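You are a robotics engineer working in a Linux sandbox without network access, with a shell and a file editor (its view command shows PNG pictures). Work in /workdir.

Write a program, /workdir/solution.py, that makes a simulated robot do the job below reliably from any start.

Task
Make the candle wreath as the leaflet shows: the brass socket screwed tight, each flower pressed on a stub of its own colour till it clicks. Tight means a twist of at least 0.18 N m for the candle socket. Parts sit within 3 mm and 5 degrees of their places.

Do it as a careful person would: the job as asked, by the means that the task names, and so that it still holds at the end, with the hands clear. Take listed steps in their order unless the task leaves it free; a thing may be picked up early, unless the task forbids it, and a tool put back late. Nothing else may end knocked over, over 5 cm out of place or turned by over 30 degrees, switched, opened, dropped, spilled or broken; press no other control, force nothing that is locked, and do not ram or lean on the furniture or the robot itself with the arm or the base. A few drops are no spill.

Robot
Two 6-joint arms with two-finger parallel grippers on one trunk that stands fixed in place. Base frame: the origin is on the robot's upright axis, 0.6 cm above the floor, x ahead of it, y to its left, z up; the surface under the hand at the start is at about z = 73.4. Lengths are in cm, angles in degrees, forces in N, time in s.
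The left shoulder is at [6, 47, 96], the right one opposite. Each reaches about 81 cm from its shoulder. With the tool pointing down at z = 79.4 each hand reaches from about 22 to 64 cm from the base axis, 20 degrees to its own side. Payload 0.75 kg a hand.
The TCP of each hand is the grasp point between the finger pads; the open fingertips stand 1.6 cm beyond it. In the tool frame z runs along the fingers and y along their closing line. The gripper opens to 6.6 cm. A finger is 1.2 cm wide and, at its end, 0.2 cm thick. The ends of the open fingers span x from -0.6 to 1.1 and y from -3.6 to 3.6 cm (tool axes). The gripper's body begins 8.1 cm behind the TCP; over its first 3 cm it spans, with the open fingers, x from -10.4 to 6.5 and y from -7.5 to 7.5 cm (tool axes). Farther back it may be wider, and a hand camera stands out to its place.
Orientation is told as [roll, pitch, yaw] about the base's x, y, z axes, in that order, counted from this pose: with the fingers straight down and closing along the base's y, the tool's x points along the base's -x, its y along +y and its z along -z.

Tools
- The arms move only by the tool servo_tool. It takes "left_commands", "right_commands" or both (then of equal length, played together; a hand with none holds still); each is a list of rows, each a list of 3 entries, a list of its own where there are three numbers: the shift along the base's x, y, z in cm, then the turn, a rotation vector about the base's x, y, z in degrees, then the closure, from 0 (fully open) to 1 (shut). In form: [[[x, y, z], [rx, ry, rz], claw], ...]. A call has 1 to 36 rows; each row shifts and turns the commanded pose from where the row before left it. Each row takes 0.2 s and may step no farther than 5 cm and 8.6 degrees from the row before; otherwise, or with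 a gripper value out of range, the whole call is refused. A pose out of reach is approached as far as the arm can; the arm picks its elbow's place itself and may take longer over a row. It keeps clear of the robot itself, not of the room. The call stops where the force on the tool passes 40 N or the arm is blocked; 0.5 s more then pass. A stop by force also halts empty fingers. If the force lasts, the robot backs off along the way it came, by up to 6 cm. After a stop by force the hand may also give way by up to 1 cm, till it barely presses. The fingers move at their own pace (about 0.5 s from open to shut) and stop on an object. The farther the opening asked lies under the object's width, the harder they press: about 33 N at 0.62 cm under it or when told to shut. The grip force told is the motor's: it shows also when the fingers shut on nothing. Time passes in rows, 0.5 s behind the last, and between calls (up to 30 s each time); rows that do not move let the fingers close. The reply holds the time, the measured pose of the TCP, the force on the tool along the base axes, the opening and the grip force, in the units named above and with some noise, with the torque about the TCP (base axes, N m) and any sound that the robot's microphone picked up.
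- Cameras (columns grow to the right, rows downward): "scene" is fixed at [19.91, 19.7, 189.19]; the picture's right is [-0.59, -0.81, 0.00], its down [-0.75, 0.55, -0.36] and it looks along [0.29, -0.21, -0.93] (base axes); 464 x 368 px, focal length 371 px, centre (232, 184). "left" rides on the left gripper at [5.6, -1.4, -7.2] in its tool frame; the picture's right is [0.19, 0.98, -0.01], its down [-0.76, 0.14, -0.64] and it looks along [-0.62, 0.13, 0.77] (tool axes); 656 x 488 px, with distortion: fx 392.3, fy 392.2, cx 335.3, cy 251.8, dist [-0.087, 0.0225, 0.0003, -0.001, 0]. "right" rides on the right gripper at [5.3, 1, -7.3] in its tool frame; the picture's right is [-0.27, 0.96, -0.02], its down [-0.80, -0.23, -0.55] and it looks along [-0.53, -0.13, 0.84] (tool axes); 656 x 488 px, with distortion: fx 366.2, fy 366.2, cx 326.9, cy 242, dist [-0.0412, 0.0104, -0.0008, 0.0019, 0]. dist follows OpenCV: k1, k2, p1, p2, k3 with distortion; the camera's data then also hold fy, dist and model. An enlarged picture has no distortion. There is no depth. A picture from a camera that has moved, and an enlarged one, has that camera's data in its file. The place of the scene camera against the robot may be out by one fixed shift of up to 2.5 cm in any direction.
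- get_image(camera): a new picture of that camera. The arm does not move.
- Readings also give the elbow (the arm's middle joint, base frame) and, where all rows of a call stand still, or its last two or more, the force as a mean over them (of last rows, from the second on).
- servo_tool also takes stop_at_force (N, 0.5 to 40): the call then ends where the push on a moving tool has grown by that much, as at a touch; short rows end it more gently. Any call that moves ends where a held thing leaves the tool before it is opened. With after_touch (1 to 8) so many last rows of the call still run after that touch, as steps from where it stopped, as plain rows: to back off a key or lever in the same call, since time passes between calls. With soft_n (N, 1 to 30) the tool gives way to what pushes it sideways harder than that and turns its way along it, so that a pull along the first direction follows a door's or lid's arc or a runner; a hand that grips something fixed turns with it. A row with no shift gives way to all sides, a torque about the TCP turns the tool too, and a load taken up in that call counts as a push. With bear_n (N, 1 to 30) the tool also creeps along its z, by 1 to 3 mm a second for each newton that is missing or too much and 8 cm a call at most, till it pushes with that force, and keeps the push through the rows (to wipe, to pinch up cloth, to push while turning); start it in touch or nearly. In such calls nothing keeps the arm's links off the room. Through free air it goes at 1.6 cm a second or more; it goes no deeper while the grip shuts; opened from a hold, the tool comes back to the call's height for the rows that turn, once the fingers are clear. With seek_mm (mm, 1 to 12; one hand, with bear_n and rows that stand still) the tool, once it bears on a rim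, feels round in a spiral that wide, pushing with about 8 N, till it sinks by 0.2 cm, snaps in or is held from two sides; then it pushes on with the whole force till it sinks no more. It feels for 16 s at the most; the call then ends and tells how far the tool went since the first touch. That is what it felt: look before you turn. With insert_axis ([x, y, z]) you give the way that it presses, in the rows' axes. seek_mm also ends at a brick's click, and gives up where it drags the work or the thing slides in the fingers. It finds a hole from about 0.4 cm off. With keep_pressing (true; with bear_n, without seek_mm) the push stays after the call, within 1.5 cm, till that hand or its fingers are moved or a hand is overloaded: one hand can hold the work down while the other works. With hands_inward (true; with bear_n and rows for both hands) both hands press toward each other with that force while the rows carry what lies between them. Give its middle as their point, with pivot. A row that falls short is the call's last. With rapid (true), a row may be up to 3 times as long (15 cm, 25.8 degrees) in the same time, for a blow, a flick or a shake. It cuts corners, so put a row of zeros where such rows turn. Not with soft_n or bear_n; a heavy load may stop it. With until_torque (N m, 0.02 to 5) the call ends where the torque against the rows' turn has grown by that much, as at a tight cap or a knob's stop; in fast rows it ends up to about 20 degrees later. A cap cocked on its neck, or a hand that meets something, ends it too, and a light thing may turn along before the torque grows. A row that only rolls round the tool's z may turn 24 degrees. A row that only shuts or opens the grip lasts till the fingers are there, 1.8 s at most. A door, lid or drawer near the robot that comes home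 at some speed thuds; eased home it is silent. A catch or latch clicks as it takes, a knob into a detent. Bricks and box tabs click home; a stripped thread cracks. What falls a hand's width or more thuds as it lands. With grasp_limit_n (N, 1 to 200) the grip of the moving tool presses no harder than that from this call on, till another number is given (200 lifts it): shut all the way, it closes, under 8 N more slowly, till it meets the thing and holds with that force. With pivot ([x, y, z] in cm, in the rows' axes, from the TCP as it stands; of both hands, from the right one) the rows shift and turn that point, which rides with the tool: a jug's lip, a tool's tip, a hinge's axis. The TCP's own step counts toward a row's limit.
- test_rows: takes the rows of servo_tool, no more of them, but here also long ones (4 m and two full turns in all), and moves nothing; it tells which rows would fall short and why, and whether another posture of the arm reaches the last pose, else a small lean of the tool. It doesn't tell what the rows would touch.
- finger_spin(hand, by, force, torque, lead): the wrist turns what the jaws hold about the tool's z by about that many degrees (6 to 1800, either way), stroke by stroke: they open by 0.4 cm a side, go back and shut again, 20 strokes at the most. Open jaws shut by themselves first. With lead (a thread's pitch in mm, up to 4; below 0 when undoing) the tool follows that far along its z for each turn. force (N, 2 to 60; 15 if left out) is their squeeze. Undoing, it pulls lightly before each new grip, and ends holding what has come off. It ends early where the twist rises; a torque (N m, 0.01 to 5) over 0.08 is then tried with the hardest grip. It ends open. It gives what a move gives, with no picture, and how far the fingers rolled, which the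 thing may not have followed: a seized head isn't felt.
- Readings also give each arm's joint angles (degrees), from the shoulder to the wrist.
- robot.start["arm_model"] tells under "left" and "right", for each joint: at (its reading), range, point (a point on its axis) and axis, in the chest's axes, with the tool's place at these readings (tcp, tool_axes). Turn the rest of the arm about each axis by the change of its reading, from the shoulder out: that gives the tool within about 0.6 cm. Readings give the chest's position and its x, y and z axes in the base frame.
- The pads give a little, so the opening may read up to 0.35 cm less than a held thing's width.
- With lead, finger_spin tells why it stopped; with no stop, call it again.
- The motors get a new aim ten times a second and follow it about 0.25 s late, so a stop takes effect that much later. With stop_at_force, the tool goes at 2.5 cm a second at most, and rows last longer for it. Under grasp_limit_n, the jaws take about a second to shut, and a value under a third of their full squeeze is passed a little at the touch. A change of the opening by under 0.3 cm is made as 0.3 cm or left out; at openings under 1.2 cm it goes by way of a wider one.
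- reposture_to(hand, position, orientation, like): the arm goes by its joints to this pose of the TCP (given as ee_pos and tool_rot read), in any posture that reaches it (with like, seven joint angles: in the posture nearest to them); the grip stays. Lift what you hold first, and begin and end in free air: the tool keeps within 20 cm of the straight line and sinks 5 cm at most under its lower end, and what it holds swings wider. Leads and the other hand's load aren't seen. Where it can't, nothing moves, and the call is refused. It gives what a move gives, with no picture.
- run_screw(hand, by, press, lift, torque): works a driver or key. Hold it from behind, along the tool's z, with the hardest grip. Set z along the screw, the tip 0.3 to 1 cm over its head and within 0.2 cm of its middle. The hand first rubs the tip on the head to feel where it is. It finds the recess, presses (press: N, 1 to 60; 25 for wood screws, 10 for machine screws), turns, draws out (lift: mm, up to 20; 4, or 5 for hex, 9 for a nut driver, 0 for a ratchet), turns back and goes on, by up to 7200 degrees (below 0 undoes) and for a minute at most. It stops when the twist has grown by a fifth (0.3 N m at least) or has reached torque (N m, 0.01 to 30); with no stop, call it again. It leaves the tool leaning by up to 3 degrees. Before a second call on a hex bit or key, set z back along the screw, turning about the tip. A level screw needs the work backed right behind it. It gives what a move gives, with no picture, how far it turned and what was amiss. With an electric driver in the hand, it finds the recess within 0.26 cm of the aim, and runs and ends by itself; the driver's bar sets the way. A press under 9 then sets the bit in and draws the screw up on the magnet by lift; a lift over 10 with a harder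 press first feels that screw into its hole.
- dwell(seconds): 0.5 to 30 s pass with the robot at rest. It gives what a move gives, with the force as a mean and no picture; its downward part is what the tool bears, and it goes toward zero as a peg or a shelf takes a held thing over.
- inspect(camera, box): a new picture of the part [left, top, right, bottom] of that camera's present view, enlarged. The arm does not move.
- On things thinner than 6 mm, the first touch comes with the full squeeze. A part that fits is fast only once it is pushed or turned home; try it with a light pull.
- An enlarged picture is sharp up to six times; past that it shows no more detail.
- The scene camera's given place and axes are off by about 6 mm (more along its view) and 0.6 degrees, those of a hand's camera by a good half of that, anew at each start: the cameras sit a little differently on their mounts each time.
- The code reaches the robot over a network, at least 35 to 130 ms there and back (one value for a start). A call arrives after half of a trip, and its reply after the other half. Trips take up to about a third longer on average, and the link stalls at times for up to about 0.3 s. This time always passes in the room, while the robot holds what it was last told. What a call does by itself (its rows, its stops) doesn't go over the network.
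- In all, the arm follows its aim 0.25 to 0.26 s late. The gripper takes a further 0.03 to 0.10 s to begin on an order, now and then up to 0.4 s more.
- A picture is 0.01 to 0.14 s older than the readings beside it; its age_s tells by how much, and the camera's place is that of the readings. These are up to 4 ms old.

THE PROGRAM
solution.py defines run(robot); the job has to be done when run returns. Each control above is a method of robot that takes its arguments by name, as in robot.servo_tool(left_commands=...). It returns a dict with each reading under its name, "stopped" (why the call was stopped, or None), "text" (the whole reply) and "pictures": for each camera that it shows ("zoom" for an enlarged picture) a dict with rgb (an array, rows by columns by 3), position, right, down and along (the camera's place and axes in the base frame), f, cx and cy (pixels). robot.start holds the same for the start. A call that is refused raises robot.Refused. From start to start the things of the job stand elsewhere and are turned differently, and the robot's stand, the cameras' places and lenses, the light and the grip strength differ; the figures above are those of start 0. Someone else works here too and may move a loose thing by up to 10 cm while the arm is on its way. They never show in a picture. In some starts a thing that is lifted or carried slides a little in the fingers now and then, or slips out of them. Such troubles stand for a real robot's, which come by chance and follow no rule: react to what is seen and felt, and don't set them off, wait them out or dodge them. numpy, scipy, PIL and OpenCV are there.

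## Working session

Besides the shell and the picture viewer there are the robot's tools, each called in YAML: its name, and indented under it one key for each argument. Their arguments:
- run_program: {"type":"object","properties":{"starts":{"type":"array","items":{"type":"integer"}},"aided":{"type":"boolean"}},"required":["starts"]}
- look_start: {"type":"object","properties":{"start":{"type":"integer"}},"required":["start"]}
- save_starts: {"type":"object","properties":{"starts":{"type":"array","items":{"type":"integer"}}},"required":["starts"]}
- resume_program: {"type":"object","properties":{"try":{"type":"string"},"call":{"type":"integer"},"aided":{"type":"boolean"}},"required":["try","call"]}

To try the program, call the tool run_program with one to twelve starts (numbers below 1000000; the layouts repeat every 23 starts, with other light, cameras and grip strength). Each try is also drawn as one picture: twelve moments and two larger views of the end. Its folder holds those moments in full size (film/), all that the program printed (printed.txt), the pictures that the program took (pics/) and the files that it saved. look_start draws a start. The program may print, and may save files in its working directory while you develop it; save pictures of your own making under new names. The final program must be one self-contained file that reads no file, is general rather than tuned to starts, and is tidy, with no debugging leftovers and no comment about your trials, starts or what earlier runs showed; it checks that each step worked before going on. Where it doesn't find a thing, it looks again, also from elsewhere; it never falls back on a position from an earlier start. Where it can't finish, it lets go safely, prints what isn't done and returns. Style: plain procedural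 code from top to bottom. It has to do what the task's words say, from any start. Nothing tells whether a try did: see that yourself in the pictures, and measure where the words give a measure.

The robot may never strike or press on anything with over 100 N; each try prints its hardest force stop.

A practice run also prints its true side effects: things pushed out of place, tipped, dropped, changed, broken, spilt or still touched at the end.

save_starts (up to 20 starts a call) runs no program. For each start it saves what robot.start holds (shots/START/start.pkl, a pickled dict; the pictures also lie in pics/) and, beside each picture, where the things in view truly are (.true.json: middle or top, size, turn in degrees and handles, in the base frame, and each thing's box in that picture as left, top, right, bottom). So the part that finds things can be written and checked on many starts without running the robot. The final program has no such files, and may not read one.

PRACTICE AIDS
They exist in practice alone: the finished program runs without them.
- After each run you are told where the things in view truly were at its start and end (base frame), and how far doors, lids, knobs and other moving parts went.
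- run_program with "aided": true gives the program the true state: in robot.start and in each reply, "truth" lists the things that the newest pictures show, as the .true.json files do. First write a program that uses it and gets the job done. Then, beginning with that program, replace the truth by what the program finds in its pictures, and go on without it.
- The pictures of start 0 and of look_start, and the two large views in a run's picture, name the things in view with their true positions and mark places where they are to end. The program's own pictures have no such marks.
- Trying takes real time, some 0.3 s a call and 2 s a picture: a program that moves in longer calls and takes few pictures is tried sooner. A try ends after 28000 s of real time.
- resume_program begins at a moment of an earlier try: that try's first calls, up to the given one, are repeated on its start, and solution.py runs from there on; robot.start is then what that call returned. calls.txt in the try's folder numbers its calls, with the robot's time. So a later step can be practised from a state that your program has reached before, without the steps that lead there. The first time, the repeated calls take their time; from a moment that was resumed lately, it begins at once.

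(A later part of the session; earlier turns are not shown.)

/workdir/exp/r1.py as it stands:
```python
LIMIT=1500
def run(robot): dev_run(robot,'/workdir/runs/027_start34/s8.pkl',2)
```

```bash
cd /workdir && sed -i 's/LIMIT=1500/LIMIT=5000/' exp/r1.py && python3 build.py exp/dev.py exp/trace.py exp/r1.py && cat exp/dev.py exp/trace.py && cat src/10_geometry.py src/40_arms.py
```

```text
import pickle,time,os,traceback,builtins
np.set_printoptions(precision=2,suppress=True,linewidth=200)
LOG=[]; T0=time.time(); TRACE=open('trace.txt','w',buffering=1)
def tr(*a): builtins.print(*a,file=TRACE)
def print(*a): builtins.print(*a); tr(*a)
class Counted:
    def __init__(s,r,n=0): s.r=r; s.n=n; s.start=r.start; s.Refused=r.Refused
    def __getattr__(s,k):
        def f(**a):
            if time.time()-T0>LIMIT: raise KeyboardInterrupt
            s.n+=1; r=getattr(s.r,k)(**a)
            for l in r['text'].split('\n'):
                if (k not in('inspect','get_image') or l.startswith('heard')) and not l.startswith(('t:','left_','right_','chest','left joints','right joints','truth','stops so far')): tr('      #%d'%s.n,l[:200])
            return r
        return f
def checkpoint(job,name):
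    pickle.dump((dict(job,robot=None),job['robot'].n),open(name+'.pkl','wb')); tr('CHECKPOINT',name,job['robot'].n,'t',job['reply']['t'])
def restore(robot,path):
    job,n=pickle.load(open(path,'rb')); job['robot']=Counted(robot,n)
    if 'left_ee_pos' in robot.start: take_readings(job,robot.start)
    job['kit']=kit(job['size'])
    for p in job['things'][3:]: p.update(job['kit'][p['kind']],pose=p['pose'])
    return job
def note(label,view,*things):
    LOG.append((label,dict(view,rgb=cv2.imencode('.jpg',view['rgb'],[1,96])[1]),[(t['kind'],t['pose'].copy()) for t in things]))
def dump(job): pickle.dump((job['size'],LOG),open('log.pkl','wb'))
LIMIT=20000
def dev_run(robot,path=None,count=99,tries=3):
    job=restore(robot,path) if path else new_job(Counted(robot))
    try:
        if not path:
            job['steps']=prepare(job)
            tr('size %.3f found %d'%(job['size'],len(loose_parts(job))),'calls',job['robot'].n,'%.0fs cpu %.0f'%(time.time()-T0,time.process_time()))
        steps=job['steps']; globals()['ATTEMPTS']=tries; out=[]; fails=0
        while steps and count:
            count-=1; checkpoint(job,'s%d'%(17-len(steps))); n=job['robot'].n; st=steps[0]; tr('STEP',st['kind'])
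            try:
                do_step(job,st); tr('RESULT',st['kind'],np.array(misfit(job,st['part'],st['seat']))); out.append('%s%d'%(st['kind'][:2],job['robot'].n-n))
            except Trouble as e:
                print('FAILED',17-len(steps),e); fails+=1; finish(job); survey(job,scene_mosaic(job))
                if fails>1: break
            steps.pop(0)
        checkpoint(job,'s%d'%(17-len(steps))); finish(job); print(' '.join(out))
    except BaseException: print(traceback.format_exc()[-700:])
    finally: dump(job); import resource; print('%.0fs cpu %.0f mem %d'%(time.time()-T0,time.process_time(),resource.getrusage(0).ru_maxrss/1000))
def traced():
    G=globals(); _move,_refit,_push,_watch,_jaws=move,refit,push,watch,work_jaws
    def tmove(job,arm,goal,step=1.0,learn=0.7):
        z=arm['tool'][2,3]; r=_move(job,arm,goal,step,learn); tr('      move%s z%.2f'%(' ' if learn else '*',goal[2,3]),moved(arm['tool'],PAD)-moved(goal,PAD),turn_vector(arm['tool']@inverse(goal)).round(1),arm['force'].round(1)); return r
    def trefit(job,part,views,spread,frame=None,reach=0.5,**k):
        P=part['pose']; sh=_refit(job,part,views,spread,frame,reach,**k); fr=shift(place(P)) if frame is None else frame
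        tr('    fit[%d]'%len(LOG),part['kind'],untwist(inverse(fr)@part['pose']@inverse(P)@fr),sh,'at',moved(inverse(job['base']['pose']),place(part['pose'])),'tilt %.1f'%angle_between(part['pose'][:3,2],Z),'w',[a['width'] for a in job['arms'] if a['load']])
        for v in views:
            if id(v['rgb'])==SEEN.get('ids',{}).get(id(v['rgb']),(0,))[0]: LOG[SEEN['ids'][id(v['rgb'])][1]][2][0]=(part['kind'],part['pose'].copy())
            else:
                SEEN['ids']=dict(list(SEEN.get('ids',{}).items())[-3:]); SEEN['ids'][id(v['rgb'])]=(id(v['rgb']),len(LOG),v['rgb']); note('#%d'%job['robot'].n,v,part,job['base'])
        return sh
    def tpush(job,arm,goal,point,force,**o):
        r=_push(job,arm,goal,point,force,**o); tr('      push %.0f'%force,'z%.2f'%arm['tool'][2,3],place(arm['tool'])-place(goal),turn_vector(arm['tool']@inverse(goal)).round(1),arm['force'].round(1),'q5 %.0f tw %.2f'%(arm['q'][5],arm['twist'])); return r
    def twatch(job,*a,**k):
        B=job['base']['pose']; SCORES.clear()
        try: V=_watch(job,*a,**k)
        except Trouble: tr('    base #%d lost'%job['robot'].n,np.array(SCORES)); raise
        tr('    base #%d'%job['robot'].n,np.array(SCORES),untwist(inverse(B)@job['base']['pose'])[[0,1,5]],[moved(v['pose']@inverse(x['tool']@x['eye']),a[0])-a[0] for v,x in zip(V,[x for x in job['arms'] if at_work(x)])]); return V
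    _picture,_shown=picture,shown
    def tpicture(job,arm,box):
        v=_picture(job,arm,box)
        if 'kit' in job and arm: pickle.dump((job['robot'].n,arm['hand'],dict(v,rgb=cv2.imencode('.jpg',v['rgb'],[1,97])[1]),[(t['kind'],t['pose'],{k:t[k] for k in('seat','finished') if k in t}) for t in job['things']],[dict({k:a[k] for k in('q','width','tool','grip','claw')},load=[i for i,t in enumerate(job['things']) if t is a['load']]) for a in job['arms']]),VIEWS); VIEWS.flush()
        return v
    def tshown(view,solid,pose):
        s=_shown(view,solid,pose); SCORES.append(s); return s
    G.update(picture=tpicture,shown=tshown)
    def named(name):
        f=G[name]
        def g(job,*a,**k):
            tr('  #%d %s'%(job['robot'].n,name),*[x.get('hand') or x.get('kind') or '%s wide %.1f'%(x['arm']['hand'],x['wide']) for x in a if isinstance(x,dict) and 'rgb' not in x]); r=f(job,*a,**k)
            if name in('grasp','bring_over','take_post'): arm=a[1]['arm'] if name=='grasp' else a[0]; tr('    q',arm['q'].round(0),'lean %.0f w %.2f'%(angle_between(arm['tool'][:3,2],-Z),arm['width']),r)
            return r
        G[name]=g
    for name in 'grasp put_down bring_over take_post enter press_home screw_down check draw_nearer survey unload set_aside open_hand second_look'.split(): named(name)
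    def tjaws(job,arm,width,force=200):
        tw=arm['twist']; _jaws(job,arm,width,force); tr('      jaws',arm['width'],'tw before',tw)
    G.update(work_jaws=tjaws,move=tmove,refit=trefit,push=tpush,watch=twatch)
SEEN={}; SCORES=[]; VIEWS=open('views.pkl','wb')
traced()
"""Assemble the candle wreath with two arms.

Lengths are in cm and angles in degrees; poses are 4x4 matrices in the base frame.
"""
import cv2
import numpy as np
from scipy import ndimage
from scipy.optimize import least_squares
from scipy.spatial import ConvexHull, cKDTree
from scipy.spatial.transform import Rotation

# ---------------------------------------------------------------- geometry

X, Y, Z = np.eye(3)


def unit(v):
    v = np.asarray(v, float)
    return v / np.maximum(np.linalg.norm(v, axis=-1, keepdims=True), 1e-12)


def length(v):
    return np.linalg.norm(v, axis=-1)


def heading(v):
    return np.degrees(np.arctan2(v[1], v[0]))


def toward(angle):
    return np.array([np.cos(np.radians(angle)), np.sin(np.radians(angle)), 0.0])


def wrapped(angle):
    return (angle + 180.0) % 360.0 - 180.0


def angle_between(a, b):
    return np.degrees(np.arccos(np.clip(unit(a) @ unit(b), -1, 1)))


def shift(v):
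    pose = np.eye(4)
    pose[:3, 3] = v
    return pose


def turn(vector, about=None):
    """The turn by a rotation vector, about the origin or a given point."""
    pose = np.eye(4)
    pose[:3, :3] = cv2.Rodrigues(np.radians(np.asarray(vector, float)))[0]
    if about is not None:
        pose[:3, 3] = about - pose[:3, :3] @ about
    return pose


def turn_vector(pose):
    return Rotation.from_matrix(pose[:3, :3]).as_rotvec(degrees=True)


def turn_onto(a, b, about=None):
    """The shortest turn that takes direction a to direction b."""
    return turn(unit(np.cross(a, b)) * angle_between(a, b), about)


def twist(six):
    pose = turn(six[3:6])
    pose[:3, 3] = six[:3]
    return pose


def untwist(pose):
    return np.r_[pose[:3, 3], turn_vector(pose)]


def inverse(pose):
    return np.linalg.inv(pose)


def moved(pose, points):
    return np.asarray(points, float) @ pose[:3, :3].T + pose[:3, 3]


def place(pose):
    return pose[:3, 3].copy()


def standing(position, yaw=0.0):
    return shift(position) @ turn(Z * yaw)


def grid(xs, ys):
    return np.stack(np.meshgrid(xs, ys, [0.0], indexing="ij"), axis=-1).reshape(-1, 3)


def patch(radius, step):
    """Level shifts that fill a circle."""
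    steps = np.arange(-np.ceil(radius / step), np.ceil(radius / step) + 1) * step
    shifts = grid(steps, steps)
    return shifts[length(shifts) <= steps[-1]]


# ---------------------------------------------------------------- the arms
# Joint angles run from the waist to the wrist. "q" are the true ones; the motors read q - zero.

SIDES = {"left": -1, "right": 1}
SHOULDERS = {"left": shift([6, 47, 96]), "right": shift([6, -47, 96])}
UPPER_ARM, FOREARM, HAND_LENGTH = np.array([6.0, 0.0, 30.0]), 30.0, 19.98
FINGERS_DOWN = np.diag([-1.0, 1, -1, 1])
JOINTS_LOW, JOINTS_HIGH = np.array([-120, -50, 24, -140, 16, -165]), np.array([120, 68.5, 150, 140, 120, 165])
SAG, DEAD_BAND = np.array([0, 1.1, 0.45, 0, 0.1, 0]), np.array([0.14, 0.8, 0.2, 0.1, 0.03, 0.05])
STIFFNESS = np.array([120, 255, 227, 65, 120, 30])
OPENING, FINGERTIP = 6.6, np.array([0.33, 0.0, 1.47])
FINGER_SECTIONS = [(-8.1, -2.4, 2.4, 0.6, 2.9), (-5.0, -2.9, 2.5, 0.55, 2.9), (-3.0, -1.76, 1.71, 0.43, 2.12),
                   (1.47, -0.17, 0.83, 0.0, 0.15)]
FINGER_RINGS = np.array([np.c_[rectangle(*section[1:]), [section[0]] * 4] for section in FINGER_SECTIONS])
FINGERS = {side: [hull(rings.reshape(-1, 3) * [1, side, 1]) for rings in (FINGER_RINGS[:3], FINGER_RINGS[2:])]
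           for side in (-1, 1)}
LINK_HULLS = [[hull(block(-3, 9, -5.5, 5.5, 0, 33))],
              [hull(block(-3, 3, -5.5, 5.5, -3, 9)), hull(block(-2.8, 2.8, -3.8, 3.8, 9, 33))],
              [hull(block(-2.5, 2.5, -7.8, 7.8, -11.5, -7.8)), hull(block(-3.6, 3.6, -4.5, 4.5, -23, -10.4)),
               hull(block(-10.8, -3, -2.6, 2.6, -15, -9.3))]]
CAMERA_HULL = hull(block(-1.3, 1.3, -1.3, 1.3, -2.4, -0.05))


class Trouble(Exception):
    """A step that did not work."""


def links(q):
    """The poses of upper arm, forearm and tool against the shoulder."""
    upper = turn(Z * q[0]) @ turn(Y * q[1])
    fore = upper @ shift(UPPER_ARM) @ turn(Y * q[2]) @ turn(Z * q[3])
    return upper, fore, fore @ shift(Z * FOREARM) @ turn(Y * q[4]) @ turn(Z * q[5]) @ shift(Z * HAND_LENGTH)


def joints_for(tools):
    """The joint angles for tool poses given against the shoulder; too far a pose gets a straight arm."""
    x, y, z = np.moveaxis(tools[..., :3, 3] - HAND_LENGTH * tools[..., :3, 2], -1, 0)
    far, upper, crank = np.sqrt(x * x + y * y + z * z), length(UPPER_ARM), np.arctan2(UPPER_ARM[0], UPPER_ARM[2])
    waist = np.arctan2(y, x)
    shoulder = np.arccos(z / far) - np.arccos(np.clip((far ** 2 + upper ** 2 - FOREARM ** 2) / (2 * far * upper), -1, 1))
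    elbow = np.arccos(np.clip((far ** 2 - upper ** 2 - FOREARM ** 2) / (2 * upper * FOREARM), -1, 1))
    slope = shoulder + elbow
    along = np.stack([np.cos(waist) * np.sin(slope), np.sin(waist) * np.sin(slope), np.cos(slope)], axis=-1)
    across = np.stack([-np.sin(waist), np.cos(waist), 0 * waist], axis=-1)
    m = np.stack([np.cross(across, along), across, along], axis=-2) @ tools[..., :3, :3]
    wrist = [np.arctan2(m[..., 1, 2], m[..., 0, 2]), np.arccos(np.clip(m[..., 2, 2], -1, 1)),
             np.arctan2(m[..., 2, 1], -m[..., 2, 0])]
    return np.degrees(np.stack([waist, shoulder - crank, elbow + crank] + wrist, axis=-1))


def tool_at(arm, q):
    return arm["mount"] @ links(q)[2]


def reach(arm, tools):
    return joints_for(inverse(arm["mount"]) @ tools)


def in_range(q, slack=0):
    return np.all((q >= JOINTS_LOW - slack) & (q <= JOINTS_HIGH + slack), axis=-1)


def parked(arm):
    return np.array([85.0 * SIDES[arm["hand"]], -25, 115, 0, 90, 0])


def other(job, arm):
    return next(each for each in job["arms"] if each is not arm)


def nearest_arm(job, point):
    return min(job["arms"], key=lambda arm: length(place(arm["mount"]) - point))


def fingertips(width):
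    """The ends of the fingers as a solid in the tool frame."""
    rings = np.r_[FINGER_RINGS[2:], [np.tile(FINGER_RINGS[-1].mean(0), (4, 1))]] + Y * width / 2
    return joined([loft((rings * [1, side, 1])[:, ::side], "other", 0.1) for side in (-1, 1)])


def arm_hulls(arm, q, width):
    """The convex pieces of an arm, each with its pose; the fingers come first."""
    frames = [arm["mount"] @ frame for frame in links(q)]
    fingers = [(piece, frames[2] @ shift(Y * side * width / 2)) for side in (-1, 1) for piece in FINGERS[side]]
    body = [(piece, frame) for pieces, frame in zip(LINK_HULLS, frames) for piece in pieces]
    return fingers + body + [(CAMERA_HULL, frames[2] @ arm["eye"])]


def new_arm(robot, hand):
    model = robot.start["arm_model"][hand]
    tool = shift(robot.start[hand + "_ee_pos"])
    tool[:3, :3] = Rotation.from_matrix(np.transpose(model["tool_axes"])).as_matrix()
    lens = as_view(robot.start["pictures"][hand])
    eye = inverse(tool) @ lens["pose"]
    return {"hand": hand, "mount": SHOULDERS[hand], "zero": np.zeros(6), "lens": lens, "eye": eye, "told_eye": eye,
            "aim": joints_for(inverse(SHOULDERS[hand]) @ tool) - SAG, "way": np.zeros(6),
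            "claw": 0.0, "load": None, "grip": None, "booked": []}


def listen(job, reply):
    job["heard"] += " ".join(line for line in reply["text"].splitlines() if line.startswith("heard"))


def take_readings(job, reply):
    job["reply"] = reply
    listen(job, reply)
    for arm in job["arms"]:
        hand = arm["hand"]
        tool = shift(reply[hand + "_ee_pos"])
        tool[:3, :3] = Rotation.from_euler("xyz", reply[hand + "_tool_rot"], degrees=True).as_matrix()
        arm["read"] = joints_for(inverse(SHOULDERS[hand]) @ tool @ FINGERS_DOWN)
        arm["q"] = arm["read"] + arm["zero"]
        arm["tool"] = tool_at(arm, arm["q"])
        arm["width"] = reply[hand + "_gripper_width"]
        arm["force"] = np.array(reply.get(hand + "_mean force", reply[hand + "_contact_force"]))
        arm["twist"] = reply[hand + "_moment"][2]
        if arm["load"]:
            arm["load"]["pose"] = arm["tool"] @ arm["grip"]


def rows_between(arm, start, end, pace):
    """Rows that take the aim along a straight line in joint space, by up to pace degrees each."""
    count = int(np.abs(end - start)[:5].max() / pace) + 1
    while True:
        tools = [links(q)[2] for q in np.linspace(start, end, count + 1)]
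        steps = [(place(b) - place(a), turn_vector(b @ inverse(a))) for a, b in zip(tools, tools[1:])]
        if all(length(step) < 4.9 and length(spin) < 8.5 for step, spin in steps):
            return [[step.tolist(), spin.tolist(), arm["claw"]] for step, spin in steps]
        count += 1


def steer(job, arm, aims, pace, rest=0, **options):
    """Send the motors through these aims. Tells whether the whole way was played."""
    rows = []
    for aim in aims:
        aim = np.minimum(np.maximum(aim, JOINTS_LOW - 6), JOINTS_HIGH + [6, 1.3, 6, 6, 5, 6])
        rows += rows_between(arm, arm["aim"], aim, pace)
        arm["aim"] = aim
    rows += [[[0, 0, 0], [0, 0, 0], arm["claw"]]] * rest
    for first in range(0, len(rows), 36):
        reply = job["robot"].servo_tool(**{arm["hand"] + "_commands": rows[first:first + 36]}, **options)
        take_readings(job, reply)
        stopped = reply["stopped"] or "out of reach" in reply["text"]
        if stopped:
            arm["aim"] = arm["read"] - SAG
        if arm["load"] and arm["width"] < 0.35:
            lost, arm["load"] = arm["load"], None
            raise Trouble("the %s has slipped out of the fingers" % lost["kind"])
        if stopped:
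            return False
    return True


def glide(job, arm, path, pace=7.0, rest=0, learn=0.7, **options):
    """Move through true joint angles. The aim leads by sag and friction; a miss in free air corrects it."""
    aims, last = [], arm["q"]
    for q in path:
        way = np.where(np.abs(q - last) > 0.06, np.sign(q - last), arm["way"])
        if way[1] != arm["way"][1]:
            aims.append(last - arm["zero"] - SAG + way * DEAD_BAND)
        aims.append(q - arm["zero"] - SAG + way * DEAD_BAND)
        arm["way"], last = way, q
    done = steer(job, arm, aims, pace, rest, **options)
    if done:
        miss = untwist(inverse(arm["tool"]) @ tool_at(arm, last))
        arm["aim"] = arm["aim"] - learn * (last - arm["q"]) / max(1, length(miss[:3]) / 1.5, length(miss[3:]) / 2.5)
    return done


def set_jaws(arm, width):
    """The jaws go to this width with the next move."""
    arm["claw"] = float(np.clip(1 - width / OPENING, 0, 1))


def line(start, end, step):
    """Poses along a straight line."""
    way, spin = place(end) - place(start), turn_vector(end @ inverse(start))
    shares = np.linspace(0, 1, int(max(length(way), length(spin) / 4) / step) + 2)[1:]
    return np.array([shift(way * share) @ turn(spin * share, place(start)) @ start for share in shares])


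def move(job, arm, goal, step=1.0, learn=0.7):
    """Take the tool along a straight line."""
    path = reach(arm, line(arm["tool"], goal, step))
    if not in_range(path[-1], 5):
        raise Trouble("the %s arm does not reach its goal" % arm["hand"])
    return glide(job, arm, path, rest=1, learn=learn)


def raised(arm, q, height=5.0):
    """The posture with the tool about this much higher, by the shoulder alone."""
    return q - np.eye(6)[1] * np.degrees(height / length((place(tool_at(arm, q)) - place(arm["mount"]))[:2]))


def overstretched(job, arm):
    """Whether the elbow or the wrist has come straight or has flipped over."""
    angles = job["reply"][arm["hand"] + "_joint angles"]
    return angles[3] < 16 or angles[5] < 3


def bend(job, arm):
    """Bring an overstretched arm back into its usual posture, a little higher and nearer to the shoulder."""
    hand, tool = arm["hand"], links(raised(arm, arm["read"], 3))[2]
    tool = shift(-2 * unit(moved(tool, -Z * HAND_LENGTH))) @ tool
    orientation = Rotation.from_matrix((tool @ FINGERS_DOWN)[:3, :3]).as_euler("xyz", degrees=True)
    like = np.insert(joints_for(tool) * np.where([1, 0, 0, 1, 0, 1], SIDES[hand], 1), 2, 0)
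    take_readings(job, job["robot"].reposture_to(hand=hand, position=place(SHOULDERS[hand] @ tool).tolist(),
                                                 orientation=orientation.tolist(), like=like.tolist()))
    arm["aim"] = joints_for(tool)


def work_jaws(job, arm, width, force=200):
    set_jaws(arm, width)
    steer(job, arm, [], 1, rest=2, grasp_limit_n=force)


def push(job, arm, goal, point, force, **options):
    """Keep the tool at the goal and press down at a point, by setting each soft joint's aim beyond it."""
    q = reach(arm, goal)
    local = moved(inverse(goal), point)
    drops = np.array([point[2] - moved(tool_at(arm, q + step), local)[2] for step in np.eye(6) * 0.1]) / 0.1
    return glide(job, arm, [q + force * drops * np.degrees(1) ** 2 / 100 / STIFFNESS], 0.6, 2, 0, **options)
```

```bash
cd /workdir && cat src/70_handling.py
```

```text
# ---------------------------------------------------------------- picking up and putting down

SQUEEZE, DRAG = {"chimney": 14}, 6.0


def measure_load(job, arm, views):
    """Measure how the load sits in the fingers. A flower is squashed along their closing line."""
    part, pad = arm["load"], arm["tool"] @ shift(PAD)
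    if "flower" in part["kind"]:
        across = arm["grip"][1, :3]
        squash = np.eye(4)
        squash[:3, :3] -= np.outer(across, across) * np.clip((3.86 - arm["width"] / job["size"]) / 4.46, 0, 0.3)
        part["solid"] = posed(job["kit"][part["kind"]]["solid"], squash)
    axes = [pad[:3, 1]] + [Z] * (part["kind"] == "arc")
    guess(job, part, views, place(pad), [axis * angle for axis in axes for angle in range(-32, 33, 8)],
          patch(1.2, 0.15)[:, [0, 2, 1]] @ pad[:3, :3].T)
    for reach in (0.6, 0.2):
        scores = refit(job, part, views, [0.3, 0.1, 0.3, 3, 6, 3], pad, reach)
    if scores.max() < SHOWN:
        raise Trouble("the %s is not seen in the fingers" % part["kind"])
    arm["grip"] = inverse(arm["tool"]) @ part["pose"]


def look_at_load(job, arm):
    measure_load(job, arm, [look(job, arm, middle_of(arm["load"]), arm["load"]["radius"] + 1.2)])


def measure_resting(job, part, views, about):
    """Measure where a part lies. On the base, by a peg or across the board's edge its height and tilt are open."""
    skin = moved(part["pose"], part["solid"]["skin"])
    levels = np.array([ground(job, skin, inset) for inset in (-0.6, 0.6)])
    fittings = cKDTree(moved(job["board"]["pose"], job["board"]["solid"]["skin"]))
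    uneven = np.ptp(levels) > 0 or levels.max() > job["board"]["pose"][2, 3] + 0.5 or fittings.query(skin)[0].min() < 0.6
    alike_all_round = len(part["likes"]) > 2 and abs(part["pose"][2, 2]) > 0.9
    guess(job, part, views, about, [Z * angle for angle in ((0,) if alike_all_round else (-8, 0, 8))], patch(1.5, 0.15))
    spread = [0.5, 0.5, 0.4, 4, 4, 4] if uneven and part is not job["base"] else [0.5, 0.5, 0.08, 0.3, 0.3, 4]
    if refit(job, part, views, spread, shift(about), 0.6)[-1] < SHOWN:
        raise Trouble("the %s is not where it was" % part["kind"])


def grasp(job, part, carry):
    """Look at a part from above and from nearby, and shut the fingers on it unless it lies too far off the plan."""
    arm, grip, planned = carry["arm"], carry["grip"], part["pose"] @ carry["grip"]
    job["trying"] = [planned]
    park(job, other(job, arm))
    set_jaws(arm, carry["wide"])
    overlook(job, arm, reach(arm, planned @ shift(-Z * HOVER)), moved(planned, PAD))
    views = []
    for back in (HOVER, 1.5):
        pad = moved(part["pose"] @ grip, PAD)
        views.append(look(job, arm, (pad + middle_of(part)) / 2, part["radius"] + 2))
        measure_resting(job, part, views, pad)
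        off = untwist(inverse(planned) @ part["pose"] @ grip)
        reached = in_range(reach(arm, part["pose"] @ grip @ np.array([shift(-Z * back), np.eye(4)])), 3).all()
        if length(off[:3]) > 0.9 or length(off[3:]) > 7 or not reached:
            return False
        move(job, arm, part["pose"] @ grip @ shift(-Z * back))
    for back in (0.6, 0):
        move(job, arm, part["pose"] @ grip @ shift(-Z * back))
    if length(moved(arm["tool"], PAD) - moved(part["pose"] @ grip, PAD)) > 0.7:
        raise Trouble("the fingers do not get round the %s" % part["kind"])
    work_jaws(job, arm, 0, SQUEEZE.get(part["kind"], 200))
    if not 0.55 * carry["width"] < arm["width"] < carry["width"] + 0.6:
        raise Trouble("the fingers have missed the %s" % part["kind"])
    arm["load"], arm["grip"] = part, inverse(arm["tool"]) @ part["pose"]
    arm["grip"][1, 3] -= moved(arm["grip"] @ grip, PAD)[1]
    return True


def pick_up(job, part, carry):
    arm = carry["arm"]
    if not grasp(job, part, carry):
        return False
    move(job, arm, shift(Z * part.pop("lift", LIFT)) @ arm["tool"])
    look_at_load(job, arm)
    return True


def open_hand(job, arm, opening):
    """Stop pressing, without turning the wrist back, and open the fingers as far as they have room."""
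    part, arm["load"] = arm["load"], None
    if part:
        part["solid"] = job["kit"][part["kind"]]["solid"]
    glide(job, arm, [np.r_[arm["q"][:5], arm["aim"][5] + arm["zero"][5]]], learn=0)
    work_jaws(job, arm, opening)
    if arm["width"] < opening - 0.35:
        work_jaws(job, arm, arm["width"])


def withdraw(job, arm):
    path = [q for q in reach(arm, line(arm["tool"], arm["tool"] @ shift(-Z * HOVER), 0.7)) if in_range(q, 5)] or [arm["q"]]
    glide(job, arm, path + [raised(arm, path[-1])], 1.5, 1)


def tool_for(arm, pose, height=0.0):
    """The tool pose that holds the load at a height over this pose."""
    return shift(Z * height) @ pose @ inverse(arm["grip"])


def height_over(part, pose):
    return part["pose"][2, 3] - pose[2, 3]


def lower(job, arm, pose, top, bottom, step):
    """Lower the load over a pose from one height to another, or till it bears on something."""
    free = arm["force"][2]
    for height in np.arange(top - step, bottom - 0.9, -step):
        move(job, arm, tool_for(arm, pose, height), learn=0)
        left = height_over(arm["load"], pose)
        if left < bottom or left - height > 0.8 or (left - height > 0.2 and arm["force"][2] - free > 3.5):
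            return


def bring_over(job, arm, pose, height):
    job["trying"] = [tool_for(arm, pose)]
    q = reach(arm, tool_for(arm, pose, height))
    if not in_range(q, 3):
        raise Trouble("the %s sits too far askew in the fingers" % arm["load"]["kind"])
    travel(job, arm, q)


def put_down(job, arm, pose, opening):
    """Put the load down; by feel alone where the camera does not make it out."""
    bring_over(job, arm, pose, LIFT)
    try:
        look_at_load(job, arm)
        heights = (1.2, 0.6, 0.25)
    except Trouble:
        heights = (LIFT,)
    for height in heights:
        move(job, arm, tool_for(arm, pose, height))
    lower(job, arm, pose, heights[-1], 0.05, 0.25)
    open_hand(job, arm, opening)
    withdraw(job, arm)


def unload(job, arm):
    """Put the load down on a free spot, tilted as it is now unless a small turn stands it on a face."""
    part = arm["load"]
    down = part["pose"][:3, :3] @ -max((rest @ like for rest in part["rests"] for like in part["likes"]),
                                      key=lambda rest: rest[2, :3] @ part["pose"][2, :3])[2, :3]
    tree = obstacles(job, arm)
    for pose in (turn_onto(down, -Z) @ part["pose"], turn_onto(arm["tool"][:3, 2], -Z) @ part["pose"]):
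        pose = shift(-middle_of(part, pose) * [1, 1, 0] - Z * moved(pose, part["solid"]["skin"])[:, 2].min()) @ pose
        poses = np.array([standing(spot, yaw) @ pose for spot in free_spots(job, part, BETWEEN_HANDS) for yaw in range(0, 360, 15)])
        tools = poses.reshape(-1, 4, 4) @ inverse(arm["grip"])
        cost = strain(reach(arm, tools), tools)
        for i in np.argsort(cost)[:np.isfinite(cost).sum()]:
            if gap(job, arm_hulls(arm, reach(arm, tools[i]), OPENING), tree) > -0.1:
                return put_down(job, arm, poses[i], OPENING)
    raise Trouble("there is no place to put the %s down" % part["kind"])


def clear_hands(job):
    """Let go safely and fold both arms away."""
    for arm in sorted(job["arms"], key=lambda each: each["claw"]):
        part, arm["booked"] = arm["load"], []
        if part and part is not job["base"] and "seat" not in part:
            unload(job, arm)
        elif part or clearance(job, arm, arm["q"], obstacles(job, None)) < 2:
            open_hand(job, arm, min(arm["width"] + 1.5, OPENING))
            withdraw(job, arm)
        park(job, arm)
        set_jaws(arm, OPENING)


def look_over(job, unsettled=None):
    clear_hands(job)
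    survey(job, scene_mosaic(job), unsettled)


def find_again(job, part):
    """Look the table over for a part that has rolled, tipped or turned."""
    look_over(job, part)
    found = [each for each in loose_parts(job) if each["kind"] == part["kind"]]
    if not found:
        raise Trouble("the %s is not in sight" % part["kind"])
    return min(found, key=lambda each: length(middle_of(each) - middle_of(part)))


def fetch(job, parts, goals, extra=0.0, depth=0):
    """Pick up one of these parts with a grip that takes it to a goal, moving others out of the way if need be."""
    for _ in range(9):
        (_, carries), part = min(((plan(job, part, goals, extra), part) for part in parts), key=lambda each: each[0][0])
        if carries:
            if pick_up(job, part, carries[0]):
                if len(carries) == 1:
                    return carries[0]
                put_down(job, carries[0]["arm"], carries[0]["goal"], carries[0]["loose"])
                if abs(part["pose"][2, 2]) < 0.9:
                    part = find_again(job, part)
        elif not make_room(job, part, goals, extra, depth):
            draw_nearer(job, part, depth)
            part = find_again(job, part)
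        parts = [part]
    raise Trouble("the %s cannot be brought into a fit grip" % part["kind"])


def set_aside(job, part, depth=0):
    if depth > 2:
        raise Trouble("the %s is hemmed in" % part["kind"])
    carry = fetch(job, [part], table_stops(job, part, ASIDE), 0.0, depth + 1)
    put_down(job, carry["arm"], carry["goal"], carry["loose"])


def room_left(job, hulls, part):
    return gap(job, hulls, cKDTree(moved(part["pose"], part["solid"]["skin"])), False)


def make_room(job, part, goals, extra, depth):
    """Set aside the neighbour that keeps the hand from a part or from its goal. Tells whether there is one."""
    others = [each for each in loose_parts(job) if each is not part]
    carries = plan(job, part, goals, extra, others)[1] if others else []
    if carries:
        ends = [(carries[0], part["pose"], "wide"), (carries[-1], carries[-1]["goal"], "loose")]
        hulls = [each for carry, pose, width in ends for back in (0, HOVER)
                 for each in arm_hulls(carry["arm"], reach(carry["arm"], pose @ carry["grip"] @ shift(-Z * back)), carry[width])]
        set_aside(job, min(others, key=lambda each: room_left(job, hulls, each)), depth)
    return bool(carries)


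def poking(arm, point):
    """The most upright tool pose that sets the fingertips on a point with reach to spare."""
    out = unit((point - place(arm["mount"])) * [1, 1, 0])
    leans = np.array([turn(-Y * lean) for lean in range(20, 57)])
    tools = standing(point, heading(out)) @ leans @ FINGERS_DOWN @ shift(-FINGERTIP - X * 0.4)
    return tools[np.append(in_range(reach(arm, shift(out * 1.5) @ tools))[:-1], True).argmax()]


def dragged(part, spot, way, fixed):
    """The poses that a part goes through when it is dragged by a spot on it and swings round fixed things, till it jams."""
    def room(pose):
        return fixed.query(moved(pose, part["solid"]["skin"][::3]), distance_upper_bound=1)[0].min()

    poses, least = [part["pose"]], min(0.5, room(part["pose"]) - 0.05)
    for _ in range(int(DRAG / 0.4)):
        point = moved(poses[-1], spot)
        lever = (point - middle_of(part, poses[-1])) * [1, 1, 0]
        free = np.degrees(np.cross(lever, way * 0.4)) / (lever @ lever + 16)
        swung = (shift(way * 0.4) @ turn(free + Z * swing, point) @ poses[-1] for swing in sorted(range(-5, 6), key=abs))
        poses += [pose for pose in swung if room(pose) > least][:1]
    return poses


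def best_drag(job, arm, part):
    """The spot on a part and the shift of it that bring the part best within reach, and the parts in the way of that."""
    skin, board = moved(part["pose"], part["solid"]["skin"]), job["board"]["pose"]
    spots = [moved(inverse(part["pose"]), [*middle_of(part)[:2], skin[:, 2].max()])]
    if part["kind"] == "arc":
        spots = [((toward(angle) - X) * STUB_CIRCLE + Z * 1.9) * job["size"] for angle in (-22.5, 22.5)]
    spots.sort(key=lambda spot: length(moved(part["pose"], spot) - place(arm["mount"])))
    fixed = obstacles(job, None, loose_parts(job))
    if ground(job, skin, 0.5).max() < board[2, 3] - 0.5:
        fixed = cKDTree(np.r_[fixed.data, moved(board, board_solid(0.3)["edge"] * job["size"])])
    homeward = heading(place(arm["mount"]) - middle_of(part))
    drags = [(np.inf, spots[0], toward(homeward) * DRAG / 2, [])]
    for spot, bearing in ((spot, bearing) for spot in spots for bearing in range(-80, 81, 20)):
        poses = dragged(part, spot, toward(homeward + bearing), fixed)
        start, end = moved(poses[0], spot), moved(poses[-1], spot)
        postures = reach(arm, np.array([poking(arm, start), poking(arm, end)]))
        hands = [each for q in postures for each in arm_hulls(arm, q, 0)]
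        if len(poses) > 3 and in_range(postures).all() and gap(job, hands, fixed) > 0.3:
            hulls = hands + [(part["hull"], pose) for pose in poses[:2:-3]]
            in_the_way = [each for each in loose_parts(job) if each is not part and room_left(job, hulls, each) < 0.8]
            grip = cheapest_chain(job, dict(part, pose=poses[-1]), [], [(poses[-1], LIFT, 0)], 0.0, loose_parts(job))[0]
            far = length(middle_of(part, poses[-1]) - place(arm["mount"])) + length(start - place(arm["mount"])) / 2
            drags.append((min(grip / 3, 20) + far + 2 * len(in_the_way), spot, end - start, in_the_way))
    return min(drags, key=lambda drag: drag[0])[1:]


def draw_nearer(job, part, depth):
    """Set the shut fingertips on a part that no grip reaches, on an arc into a hole, and drag it."""
    arm = nearest_arm(job, middle_of(part))
    spot, way, in_the_way = best_drag(job, arm, part)
    for each in in_the_way:
        set_aside(job, each, depth)
    park(job, other(job, arm))
    overlook(job, arm, reach(arm, poking(arm, moved(part["pose"], spot)) @ shift(-Z * HOVER)), middle_of(part))
    measure_resting(job, part, [look(job, arm, middle_of(part), part["radius"] + 2)], middle_of(part))
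    set_jaws(arm, 0)
    start = moved(part["pose"], spot)
    for height in (1.2, 0.5):
        move(job, arm, poking(arm, start + Z * height), 0.4)
    tools = np.array([poking(arm, start - Z * 0.7 + way * share) for share in np.linspace(0, 1, 12)])
    glide(job, arm, reach(arm, tools), learn=0, stop_at_force=30)
    withdraw(job, arm)
```

```bash
cd /workdir && cat src/80_fitting.py src/90_main.py
```

```text
# ---------------------------------------------------------------- fitting parts on the base
# A step names a kind of part, its seat on the base, the height over that seat at which the two first meet
# ("entry"), the height from which the part comes ("lift") and where the base stands for it ("berth").

TIGHT, WRIST_FRICTION = 0.18, 0.1


def misfit(job, part, seat):
    """How far a part is off its seat sideways and upward, and by what angle."""
    off = inverse(job["base"]["pose"] @ seat) @ part["pose"] @ part["likes"]
    off = off[np.trace(off, axis1=1, axis2=2).argmax()]
    angle = angle_between(off[:3, 2], Z) if len(part["likes"]) > 2 else length(turn_vector(off))
    return length(off[:2, 3]), off[2, 3], angle


def entered(job, part, step):
    aside, height, angle = misfit(job, part, step["seat"])
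    return aside < 0.3 and height < step["entry"] - 0.3 and angle < 10


def watch_step(job, step, height=0.0):
    """Both hands' views of a step's seat and of its part at a height over it."""
    model = job["kit"][step["kind"]]
    middle = middle_of(model, job["base"]["pose"] @ step["seat"])
    return watch(job, middle + Z * (height / 2 - 1), max(8, model["radius"] + 1 + height / 2))


def enter(job, arm, step, seat):
    """Bring the load into its seat. Where it catches, draw back and aim a little away from that place."""
    part, entry, caught = arm["load"], step["entry"], np.zeros(3)
    for attempt in range(8):
        if attempt or step["lift"] > entry + 3:
            move(job, arm, tool_for(arm, job["base"]["pose"] @ seat, entry + 1.3))
            measure_load(job, arm, watch_step(job, step, entry))
        pose = shift(-0.04 * unit(caught)) @ job["base"]["pose"] @ seat
        if gap(job, arm_hulls(arm, reach(arm, tool_for(arm, pose)), arm["width"]), obstacles(job, None, [part])) < -0.3:
            raise Trouble("the %s sits too deep in the fingers" % part["kind"])
        pushes = []
        for height in (1.3, 0.8, 0.5, 0.3, 0.2, 0.15, 0.15)[attempt > 0:]:
            move(job, arm, tool_for(arm, pose, entry + height))
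            pushes.append(arm["force"][2])
            if height < 0.4 and (length((place(part["pose"]) - place(pose))[:2]) < 0.07 or pushes[-1] > pushes[1] + 2.5):
                break
        lower(job, arm, pose, entry + 0.15, entry - 0.45, 0.3)
        measure_load(job, arm, watch_step(job, step, entry))
        if entered(job, part, step):
            return
        caught += unit((place(part["pose"]) - place(job["base"]["pose"] @ seat)) * [1, 1, 0])
        move(job, arm, shift(Z * 1.8) @ arm["tool"], learn=0)
    move(job, arm, tool_for(arm, job["base"]["pose"] @ seat, step["lift"]))
    raise Trouble("the %s does not go in" % part["kind"])


def press_home(job, arm, step, seat):
    """Press the load down ever harder: a flower till it clicks, anything else till it is seen to be home."""
    part, pose = arm["load"], job["base"]["pose"] @ seat
    lower(job, arm, pose, height_over(part, pose), 0, 0.4)
    for force in range(4, 30, 4):
        if "snap" in job["heard"] or height_over(part, pose) < -0.6:
            return
        push(job, arm, tool_for(arm, pose, height_over(part, pose)), moved(arm["tool"], PAD), force)
        if "flower" not in part["kind"]:
            measure_load(job, arm, watch_step(job, step))
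            if misfit(job, part, step["seat"])[1] < 0.15:
                return


def turn_socket(job, arm, angle, force, **options):
    """Turn the socket clockwise while pressing it down, which keeps the base from turning along."""
    pose = arm["load"]["pose"]
    goal = turn(-Z * angle, place(pose)) @ turn_onto(pose[:3, 2], Z, place(pose)) @ arm["tool"]
    return push(job, arm, goal, place(pose), force, **options)


def tighten(job, arm):
    """Turn on in small steps till the twist is high, stays low or the fingers slide down. Returns the twists read."""
    twists, roll, top = np.zeros(1), arm["q"][5], arm["tool"][2, 3]
    while len(twists) < (18 if twists.max() > TIGHT else 9) and np.sum(twists > 2 * TIGHT) < 2 and arm["tool"][2, 3] > top - 0.5:
        roll += 2 * (twists[-1] < 2 * TIGHT)
        turn_socket(job, arm, roll - arm["q"][5], 8 - 6 * (top - arm["tool"][2, 3]))
        twists = np.append(twists, arm["twist"])
    return list(twists)


def measure_seated(job, step, views):
    """Measure how a step's part sits on the base with the hands off it. Tells whether it is there."""
    part = step["part"]
    guess(job, part, views, place(part["pose"]), [0 * Z], np.outer(np.arange(-0.5, step["entry"], 0.1), Z))
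    there = refit(job, part, views, [0.3] * 3 + [3] * 3).max() > SHOWN
    aside, height, angle = misfit(job, part, step["seat"])
    if there and aside < 0.7 and height < step["entry"] and angle < 15:
        part["seat"] = inverse(job["base"]["pose"]) @ part["pose"]
        return True
    return False


def over_socket(job, arm, foot, roll):
    """Set the open fingers round the socket, with the wrist on its axis and at this roll."""
    q = reach(arm, shift(foot + Z * (2.4 * job["size"] + PAD[2])) @ FINGERS_DOWN)
    glide(job, arm, [np.r_[q[:5], roll]], rest=1)


def screw_down(job, arm, step):
    """Turn the socket stroke by stroke till it is down on the ring and the twist passes the mark and the wrist's friction."""
    part, base, twists = arm["load"], job["base"], []
    for _ in range(14):
        free = not twists and turn_socket(job, arm, 0, 11)
        while free and arm["q"][5] < 105:
            free = turn_socket(job, arm, min(91, 122 - arm["q"][5]), 11, until_torque=0.15)
        if not free or arm["twist"] > TIGHT:
            felt = tighten(job, arm)
            twists = sorted(twists + felt) if max(felt) > TIGHT else []
        base["pose"] = shift((place(part["pose"]) - place(base["pose"])) * [1, 1, 0]) @ base["pose"]
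        open_hand(job, arm, 3.2 * job["size"] + 0.9)
        over_socket(job, arm, place(base["pose"]) + Z * part["seat"][2, 3], arm["q"][5])
        if not measure_seated(job, step, watch(job, place(base["pose"]), BASE_RADIUS, True)):
            raise Trouble("the socket is not seen on its stud")
        if twists and np.mean(twists[-3:]) > TIGHT + WRIST_FRICTION and misfit(job, part, step["seat"])[1] < 0.15:
            step["tight"] = True
            return
        centre = place(base["pose"]) + Z * part["seat"][2, 3]
        for roll in (arm["q"][5], *[arm["q"][5] % 30 - 150] * 2):
            over_socket(job, arm, centre, roll)
        work_jaws(job, arm, 0)
        arm["load"], arm["grip"] = part, inverse(arm["tool"]) @ shift(centre)
        part["pose"] = shift(centre)


def check(job, step):
    """Look whether a step's part sits right, and tell what is amiss. The socket may have shifted the ring."""
    part, views = step["part"], watch_step(job, step)
    if not measure_seated(job, step, views):
        return "is not on its seat"
    aside, height, angle = misfit(job, part, step["seat"])
    if "flower" in step["kind"]:
        if "snap" not in job["heard"]:
            return "has not clicked"
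    elif np.hypot(aside, height) > 0.28 or angle > 4.5:
        return "sits askew"
    if step["kind"] == "socket":
        if "tight" not in step:
            return "is not tight"
        ring = fitted_ring(job)
        refit(job, ring, views, [0.1, 0.1, 0.02, 0, 0, 0], reach=0.3)
        ring["seat"] = shift(moved(inverse(job["base"]["pose"]), place(ring["pose"])) * [1, 1, 0])
    part["finished"] = True
    return None


def fitted_ring(job):
    return next(part for part in fitted_parts(job) if part["kind"] == "ring")


def second_look(job, step):
    """Check a step from two new sides. Tells whether it is done after all; a part that is off its seat is loose again."""
    part = step["part"]
    for arm in job["arms"]:
        take_post(job, arm, moved(part["pose"], part["solid"]["skin"][::10]), part)
    amiss = check(job, step)
    if amiss == "is not on its seat":
        del step["part"], part["seat"]
        raise Trouble("the %s has come off" % step["kind"])
    return amiss is None


def seat_costs(job, kind):
    """What each grip costs at the seat.

    The socket is screwed along the wrist's axis, a flower's stem should be in view, and the bow goes in best from above.
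    """
    grips = job["kit"][kind]["grips"]
    if kind == "socket":
        return np.where((length(grips[:, :2, 3]) < 0.05) & (grips[:, 2, 2] < -0.999), 0, np.inf)
    if "flower" in kind:
        return np.where(grips[:, 2, 0] < -0.35, 0, 8)
    return np.where(grips[:, 2, 2] < -0.75, 0, 8 * (kind == "bow"))


def fit_part(job, step):
    """Bring a step's part to its seat, or take it anew where it is, and make it fast."""
    kind, part = step["kind"], step.get("part")
    extra = seat_costs(job, kind)
    if kind == "chimney":
        step["seat"][:2, 3] = fitted_ring(job)["seat"][:2, 3]
    if part:
        carries = cheapest_chain(job, dict(part, lift=0), [], [(part["pose"], 0, 0)], extra, [part])[1]
        if not carries:
            raise Trouble("no hand gets at the %s" % kind)
        carry = dict(carries[0], goal=part["pose"])
        if not grasp(job, part, carry):
            raise Trouble("the %s has shifted" % kind)
    else:
        parts = [each for each in loose_parts(job) if each["kind"] == kind]
        if not parts:
            raise Trouble("no %s is in sight" % kind)
        carry = fetch(job, parts, [(job["base"]["pose"] @ step["seat"], step["lift"], 0)], extra)
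        bring_over(job, carry["arm"], carry["goal"], step["lift"])
    arm, seat = carry["arm"], inverse(job["base"]["pose"]) @ carry["goal"]
    part, home = arm["load"], tool_for(arm, carry["goal"])
    hover = reach(arm, home @ shift(-Z * HOVER))
    arm["booked"] = [reach(arm, home), hover, raised(arm, hover)]
    if kind == "socket":
        arm["booked"] = [np.r_[q[:5], roll] for q in arm["booked"] for roll in range(-180, 180, 30)]
    take_post(job, other(job, arm), moved(shift(Z * step["entry"]) @ carry["goal"], part["solid"]["skin"][::10]), part)
    arm["booked"] = []
    if "seat" not in part:
        job["heard"] = ""
        measure_load(job, arm, watch_step(job, step, step["lift"]))
        enter(job, arm, step, seat)
        step["part"] = part
        part.update(seat=seat, lift=step["lift"])
    if kind == "socket":
        screw_down(job, arm, step)
    else:
        press_home(job, arm, step, seat)
    if arm["load"]:
        open_hand(job, arm, carry["loose"])
    withdraw(job, arm)
    amiss = check(job, step)
    if amiss:
        raise Trouble("the %s %s" % (kind, amiss))
    if kind == "socket":
        look_over(job)


# ---------------------------------------------------------------- the job

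ATTEMPTS = 8


def swept_by_base(job, thing, start, end):
    """How near the base's rim comes to a thing while it slides from one point to another."""
    points = (moved(thing["pose"], thing["solid"]["skin"][::3]) - start)[:, :2]
    way = (end - start)[:2]
    along = np.clip(points @ way / max(way @ way, 1e-9), 0, 1)
    return length(points - along[:, None] * way).min() - BASE_RADIUS * job["size"]


def choose_berth(job, inset):
    """A place for the base that a hand reaches from straight above, at least inset from the board's front edge."""
    home, board = job["base"]["pose"], job["board"]["pose"]

    def cost(end):
        far = min(length((end - place(arm["mount"]))[:2]) for arm in job["arms"])
        overhang = STUB_CIRCLE * job["size"] - BOARD_HALF[0] * job["size"] - moved(inverse(board), end)[0]
        in_the_way = sum(swept_by_base(job, part, place(home), end) < 1 for part in loose_parts(job))
        excess = np.maximum([far - 55, far - 57.5, end[0] - 48, overhang - 5], 0) @ [1, 12, 1.5, 3]
        return excess + 4 * in_the_way + 5 * (overhang > 0) + length(end - place(home)) / 20

    ends = place(home) + grid(np.arange(0, (inset - BOARD_HALF[0]) * job["size"], -0.4), np.arange(-14, 14, 0.4)) @ board[:3, :3].T
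    ends = [end for end in ends if swept_by_base(job, job["board"], place(home), end) > 0.6]
    return shift(min(ends, key=cost) - place(home)) @ home


def slide_base(job, berth):
    """Take the base by its slot, leaning away from the wreath, and slide it over the board once its way is clear."""
    base = job["base"]
    slack = 2.0 if base.get("berth") is berth else 1.0
    for _ in range(12):
        put_base(job, base["pose"])
        off = untwist(inverse(berth) @ base["pose"]) / slack
        if (length(off[:2]) < 0.9 and abs(off[5]) < 8) or any(part["kind"] == "bow" for part in fitted_parts(job)):
            base["berth"] = berth
            return
        in_the_way = [part for part in loose_parts(job) if swept_by_base(job, part, place(base["pose"]), place(berth)) < 0.8]
        solid, things = assembly(job, job["kit"])
        upright = 20 * np.maximum(0.3 - base["grips"][:, 0, 2], 0) * (len(things) > 3)
        carries = cheapest_chain(job, dict(base, solid=solid), [], [(berth, 0, 0)], upright, things)[1]
        if in_the_way:
            set_aside(job, in_the_way[0])
        elif not carries:
            make_room(job, base, [(berth, 0, 0)], 0.0, 0)
        elif grasp(job, base, carries[0]):
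            arm, slack = carries[0]["arm"], min(slack + 0.4, 2.0)
            for _ in range(3):
                move(job, arm, tool_for(arm, berth), 0.4)
            put_base(job, standing([*base["pose"][:2, 3], berth[2, 3]], heading(base["pose"][:3, 0])))
            open_hand(job, arm, carries[0]["loose"])
            withdraw(job, arm)
            watch(job, moved(base["pose"], -X * STUB_CIRCLE), 9)
    raise Trouble("the base does not slide to its place")


def leaflet_steps(job):
    """The steps in the leaflet's order. Each stub's colour is read from the scene picture."""
    size, home = job["size"], job["base"]["pose"]
    job["berth"], steady = choose_berth(job, 2), choose_berth(job, STUB_CIRCLE)
    way = place(steady) - place(home)
    last = shift(unit(way) * min(length(way), 2.2)) @ home
    stubs = [toward(angle) * STUB_CIRCLE for angle in sorted(STUB_ANGLES, key=lambda angle: abs(wrapped(angle)))]
    shafts = moved(home, (np.array(stubs)[:, None] + np.outer(np.arange(1, 3.3, 0.2), Z)) * size)
    pinkness = (likeness(job["mosaic"], shafts, "pink") - likeness(job["mosaic"], shafts, "yellow")).mean(1)
    rows = [("ring", np.eye(4), STUD_TOP, 3.2, job["berth"]),
            ("socket", shift(Z * RING_FLOOR), STUD_TOP - RING_FLOOR, 3.0, job["berth"])]
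    rows += [("arc", standing(toward(angle) * STUB_CIRCLE + Z * 0.06, angle), STUB_SHOULDER, 4.8, berth)
             for angle, berth in ((45, job["berth"]), (-45, job["berth"]), (135, steady), (-135, steady))]
    for kind, pink in (("pink flower", True), ("yellow flower", False)):
        rows += [(kind, shift(stub + Z * STUB_SHOULDER), STUB_TOP - STUB_SHOULDER, 3.0, steady)
                 for stub, hue in zip(stubs, pinkness) if (hue > np.median(pinkness)) == pink]
    rows += [("bow", standing(-X * SLOT_OUT + Z * (SLOT_TOP - 1.09), 90), 1.09, 3.0, last),
             ("candle", shift(Z * (RING_FLOOR + SOCKET_FLOOR)), 1.82, 3.6, last),
             ("chimney", shift(Z * RING_FLOOR), 1.09, 11.5, last)]
    return [{"kind": kind, "seat": shift(place(seat) * (size - 1)) @ seat, "entry": entry * size, "lift": lift, "berth": berth}
            for kind, seat, entry, lift, berth in rows]


def do_step(job, step):
    """Carry out a step. After any trouble, let go, look the whole table over and try again."""
    job["failed"] = []
    for attempt in range(ATTEMPTS):
        try:
            if attempt:
                look_over(job)
            if "part" not in step or not second_look(job, step):
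                slide_base(job, step["berth"])
                fit_part(job, step)
            return
        except (Trouble, ValueError, job["robot"].Refused) as trouble:
            print("Trying again:", trouble)
            job["failed"] += job["trying"]
    raise Trouble("the %s could not be fitted" % step["kind"])


def prepare(job):
    """Calibrate, find everything and list the steps."""
    for _ in range(3):
        try:
            survey(job, begin(job))
            return leaflet_steps(job)
        except Trouble as trouble:
            print("Looking again:", trouble)
    raise Trouble("the kit could not be made out")


def finish(job):
    for _ in range(3):
        try:
            return clear_hands(job)
        except (Trouble, job["robot"].Refused) as trouble:
            print("The hands are not clear yet:", trouble)


def run(robot):
    job, steps = new_job(robot), [{"kind": "whole wreath"}]
    try:
        steps = prepare(job)
        while steps:
            do_step(job, steps[0])
            steps.pop(0)
        print("The wreath is done.")
    except (Trouble, robot.Refused) as trouble:
        print("Stopped: %s. Not done: %s." % (trouble, ", ".join(step["kind"] for step in steps)))
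    finish(job)
```

resume_program:
  try: "027_start34"
  call: 622

```text
start 34: the program ran to its end; ended at 1220 s after 143 calls; force stops 0; side effects: none; picture: runs/029_start34/film.png
truly, at the start (base frame, cm): leafy arc middle [74.5, 37.6, 75.7], turned 102.0 degrees; leafy arc middle [63.2, 23.8, 76.7], turned 42.0 degrees; leafy arc middle [69.1, -11.3, 76.7], turned 109.0 degrees; leafy arc middle [74.0, -31.7, 76.7], turned -124.0 degrees; brass drip ring middle [31.9, 38.4, 75.3], turned -138.0 degrees; battery candle middle [42.3, -10.3, 78.4], turned -165.0 degrees; clear chimney middle [49.0, -19.0, 80.6], turned -111.0 degrees; purple bow middle [56.2, 44.8, 76.3], turned 159.0 degrees; pink silk flower middle [51.7, 50.4, 76.2], turned 95.0 degrees; yellow silk flower middle [40.7, 1.4, 76.2], turned -56.0 degrees; pink silk flower middle [42.9, 44.3, 77.2], turned -124.0 degrees; yellow silk flower middle [51.1, -28.1, 77.2], turned -162.0 degrees; pink silk flower middle [61.3, -11.7, 77.2], turned -61.0 degrees; yellow silk flower middle [42.2, 32.3, 77.2], turned -8.0 degrees; pink silk flower middle [57.8, 53.2, 76.2], turned 180.0 degrees; yellow silk flower middle [58.5, -38.6, 76.2], turned 117.0 degrees
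truly, at the end (base frame, cm): leafy arc middle [45.5, 15.5, 78.2], turned 49.0 degrees; leafy arc middle [54.8, 16.2, 78.2], turned -41.0 degrees; leafy arc middle [46.2, 6.1, 78.2], turned 139.0 degrees; leafy arc middle [55.5, 6.8, 78.2], turned -130.0 degrees; brass drip ring middle [50.5, 11.2, 77.8], turned -73.0 degrees; battery candle middle [42.3, -10.3, 78.4], turned -165.0 degrees; clear chimney middle [49.0, -19.0, 80.6], turned -110.0 degrees; purple bow middle [56.1, 44.8, 76.3], turned 159.0 degrees; pink silk flower middle [53.9, 4.5, 80.8], turned -5.0 degrees; yellow silk flower middle [40.7, 1.4, 76.2], turned -56.0 degrees; pink silk flower middle [47.2, 17.8, 80.8], turned -61.0 degrees; yellow silk flower middle [51.1, -28.1, 77.2], turned -162.0 degrees; pink silk flower middle [43.9, 7.8, 80.8], turned 128.0 degrees; yellow silk flower middle [42.2, 32.3, 77.2], turned -8.0 degrees; pink silk flower middle [57.1, 14.5, 80.8], turned 107.0 degrees; yellow silk flower middle [58.5, -38.6, 76.2], turned 117.0 degrees
Trying again: the right arm is held up
pi71 pi70
316s cpu 27 mem 317
```

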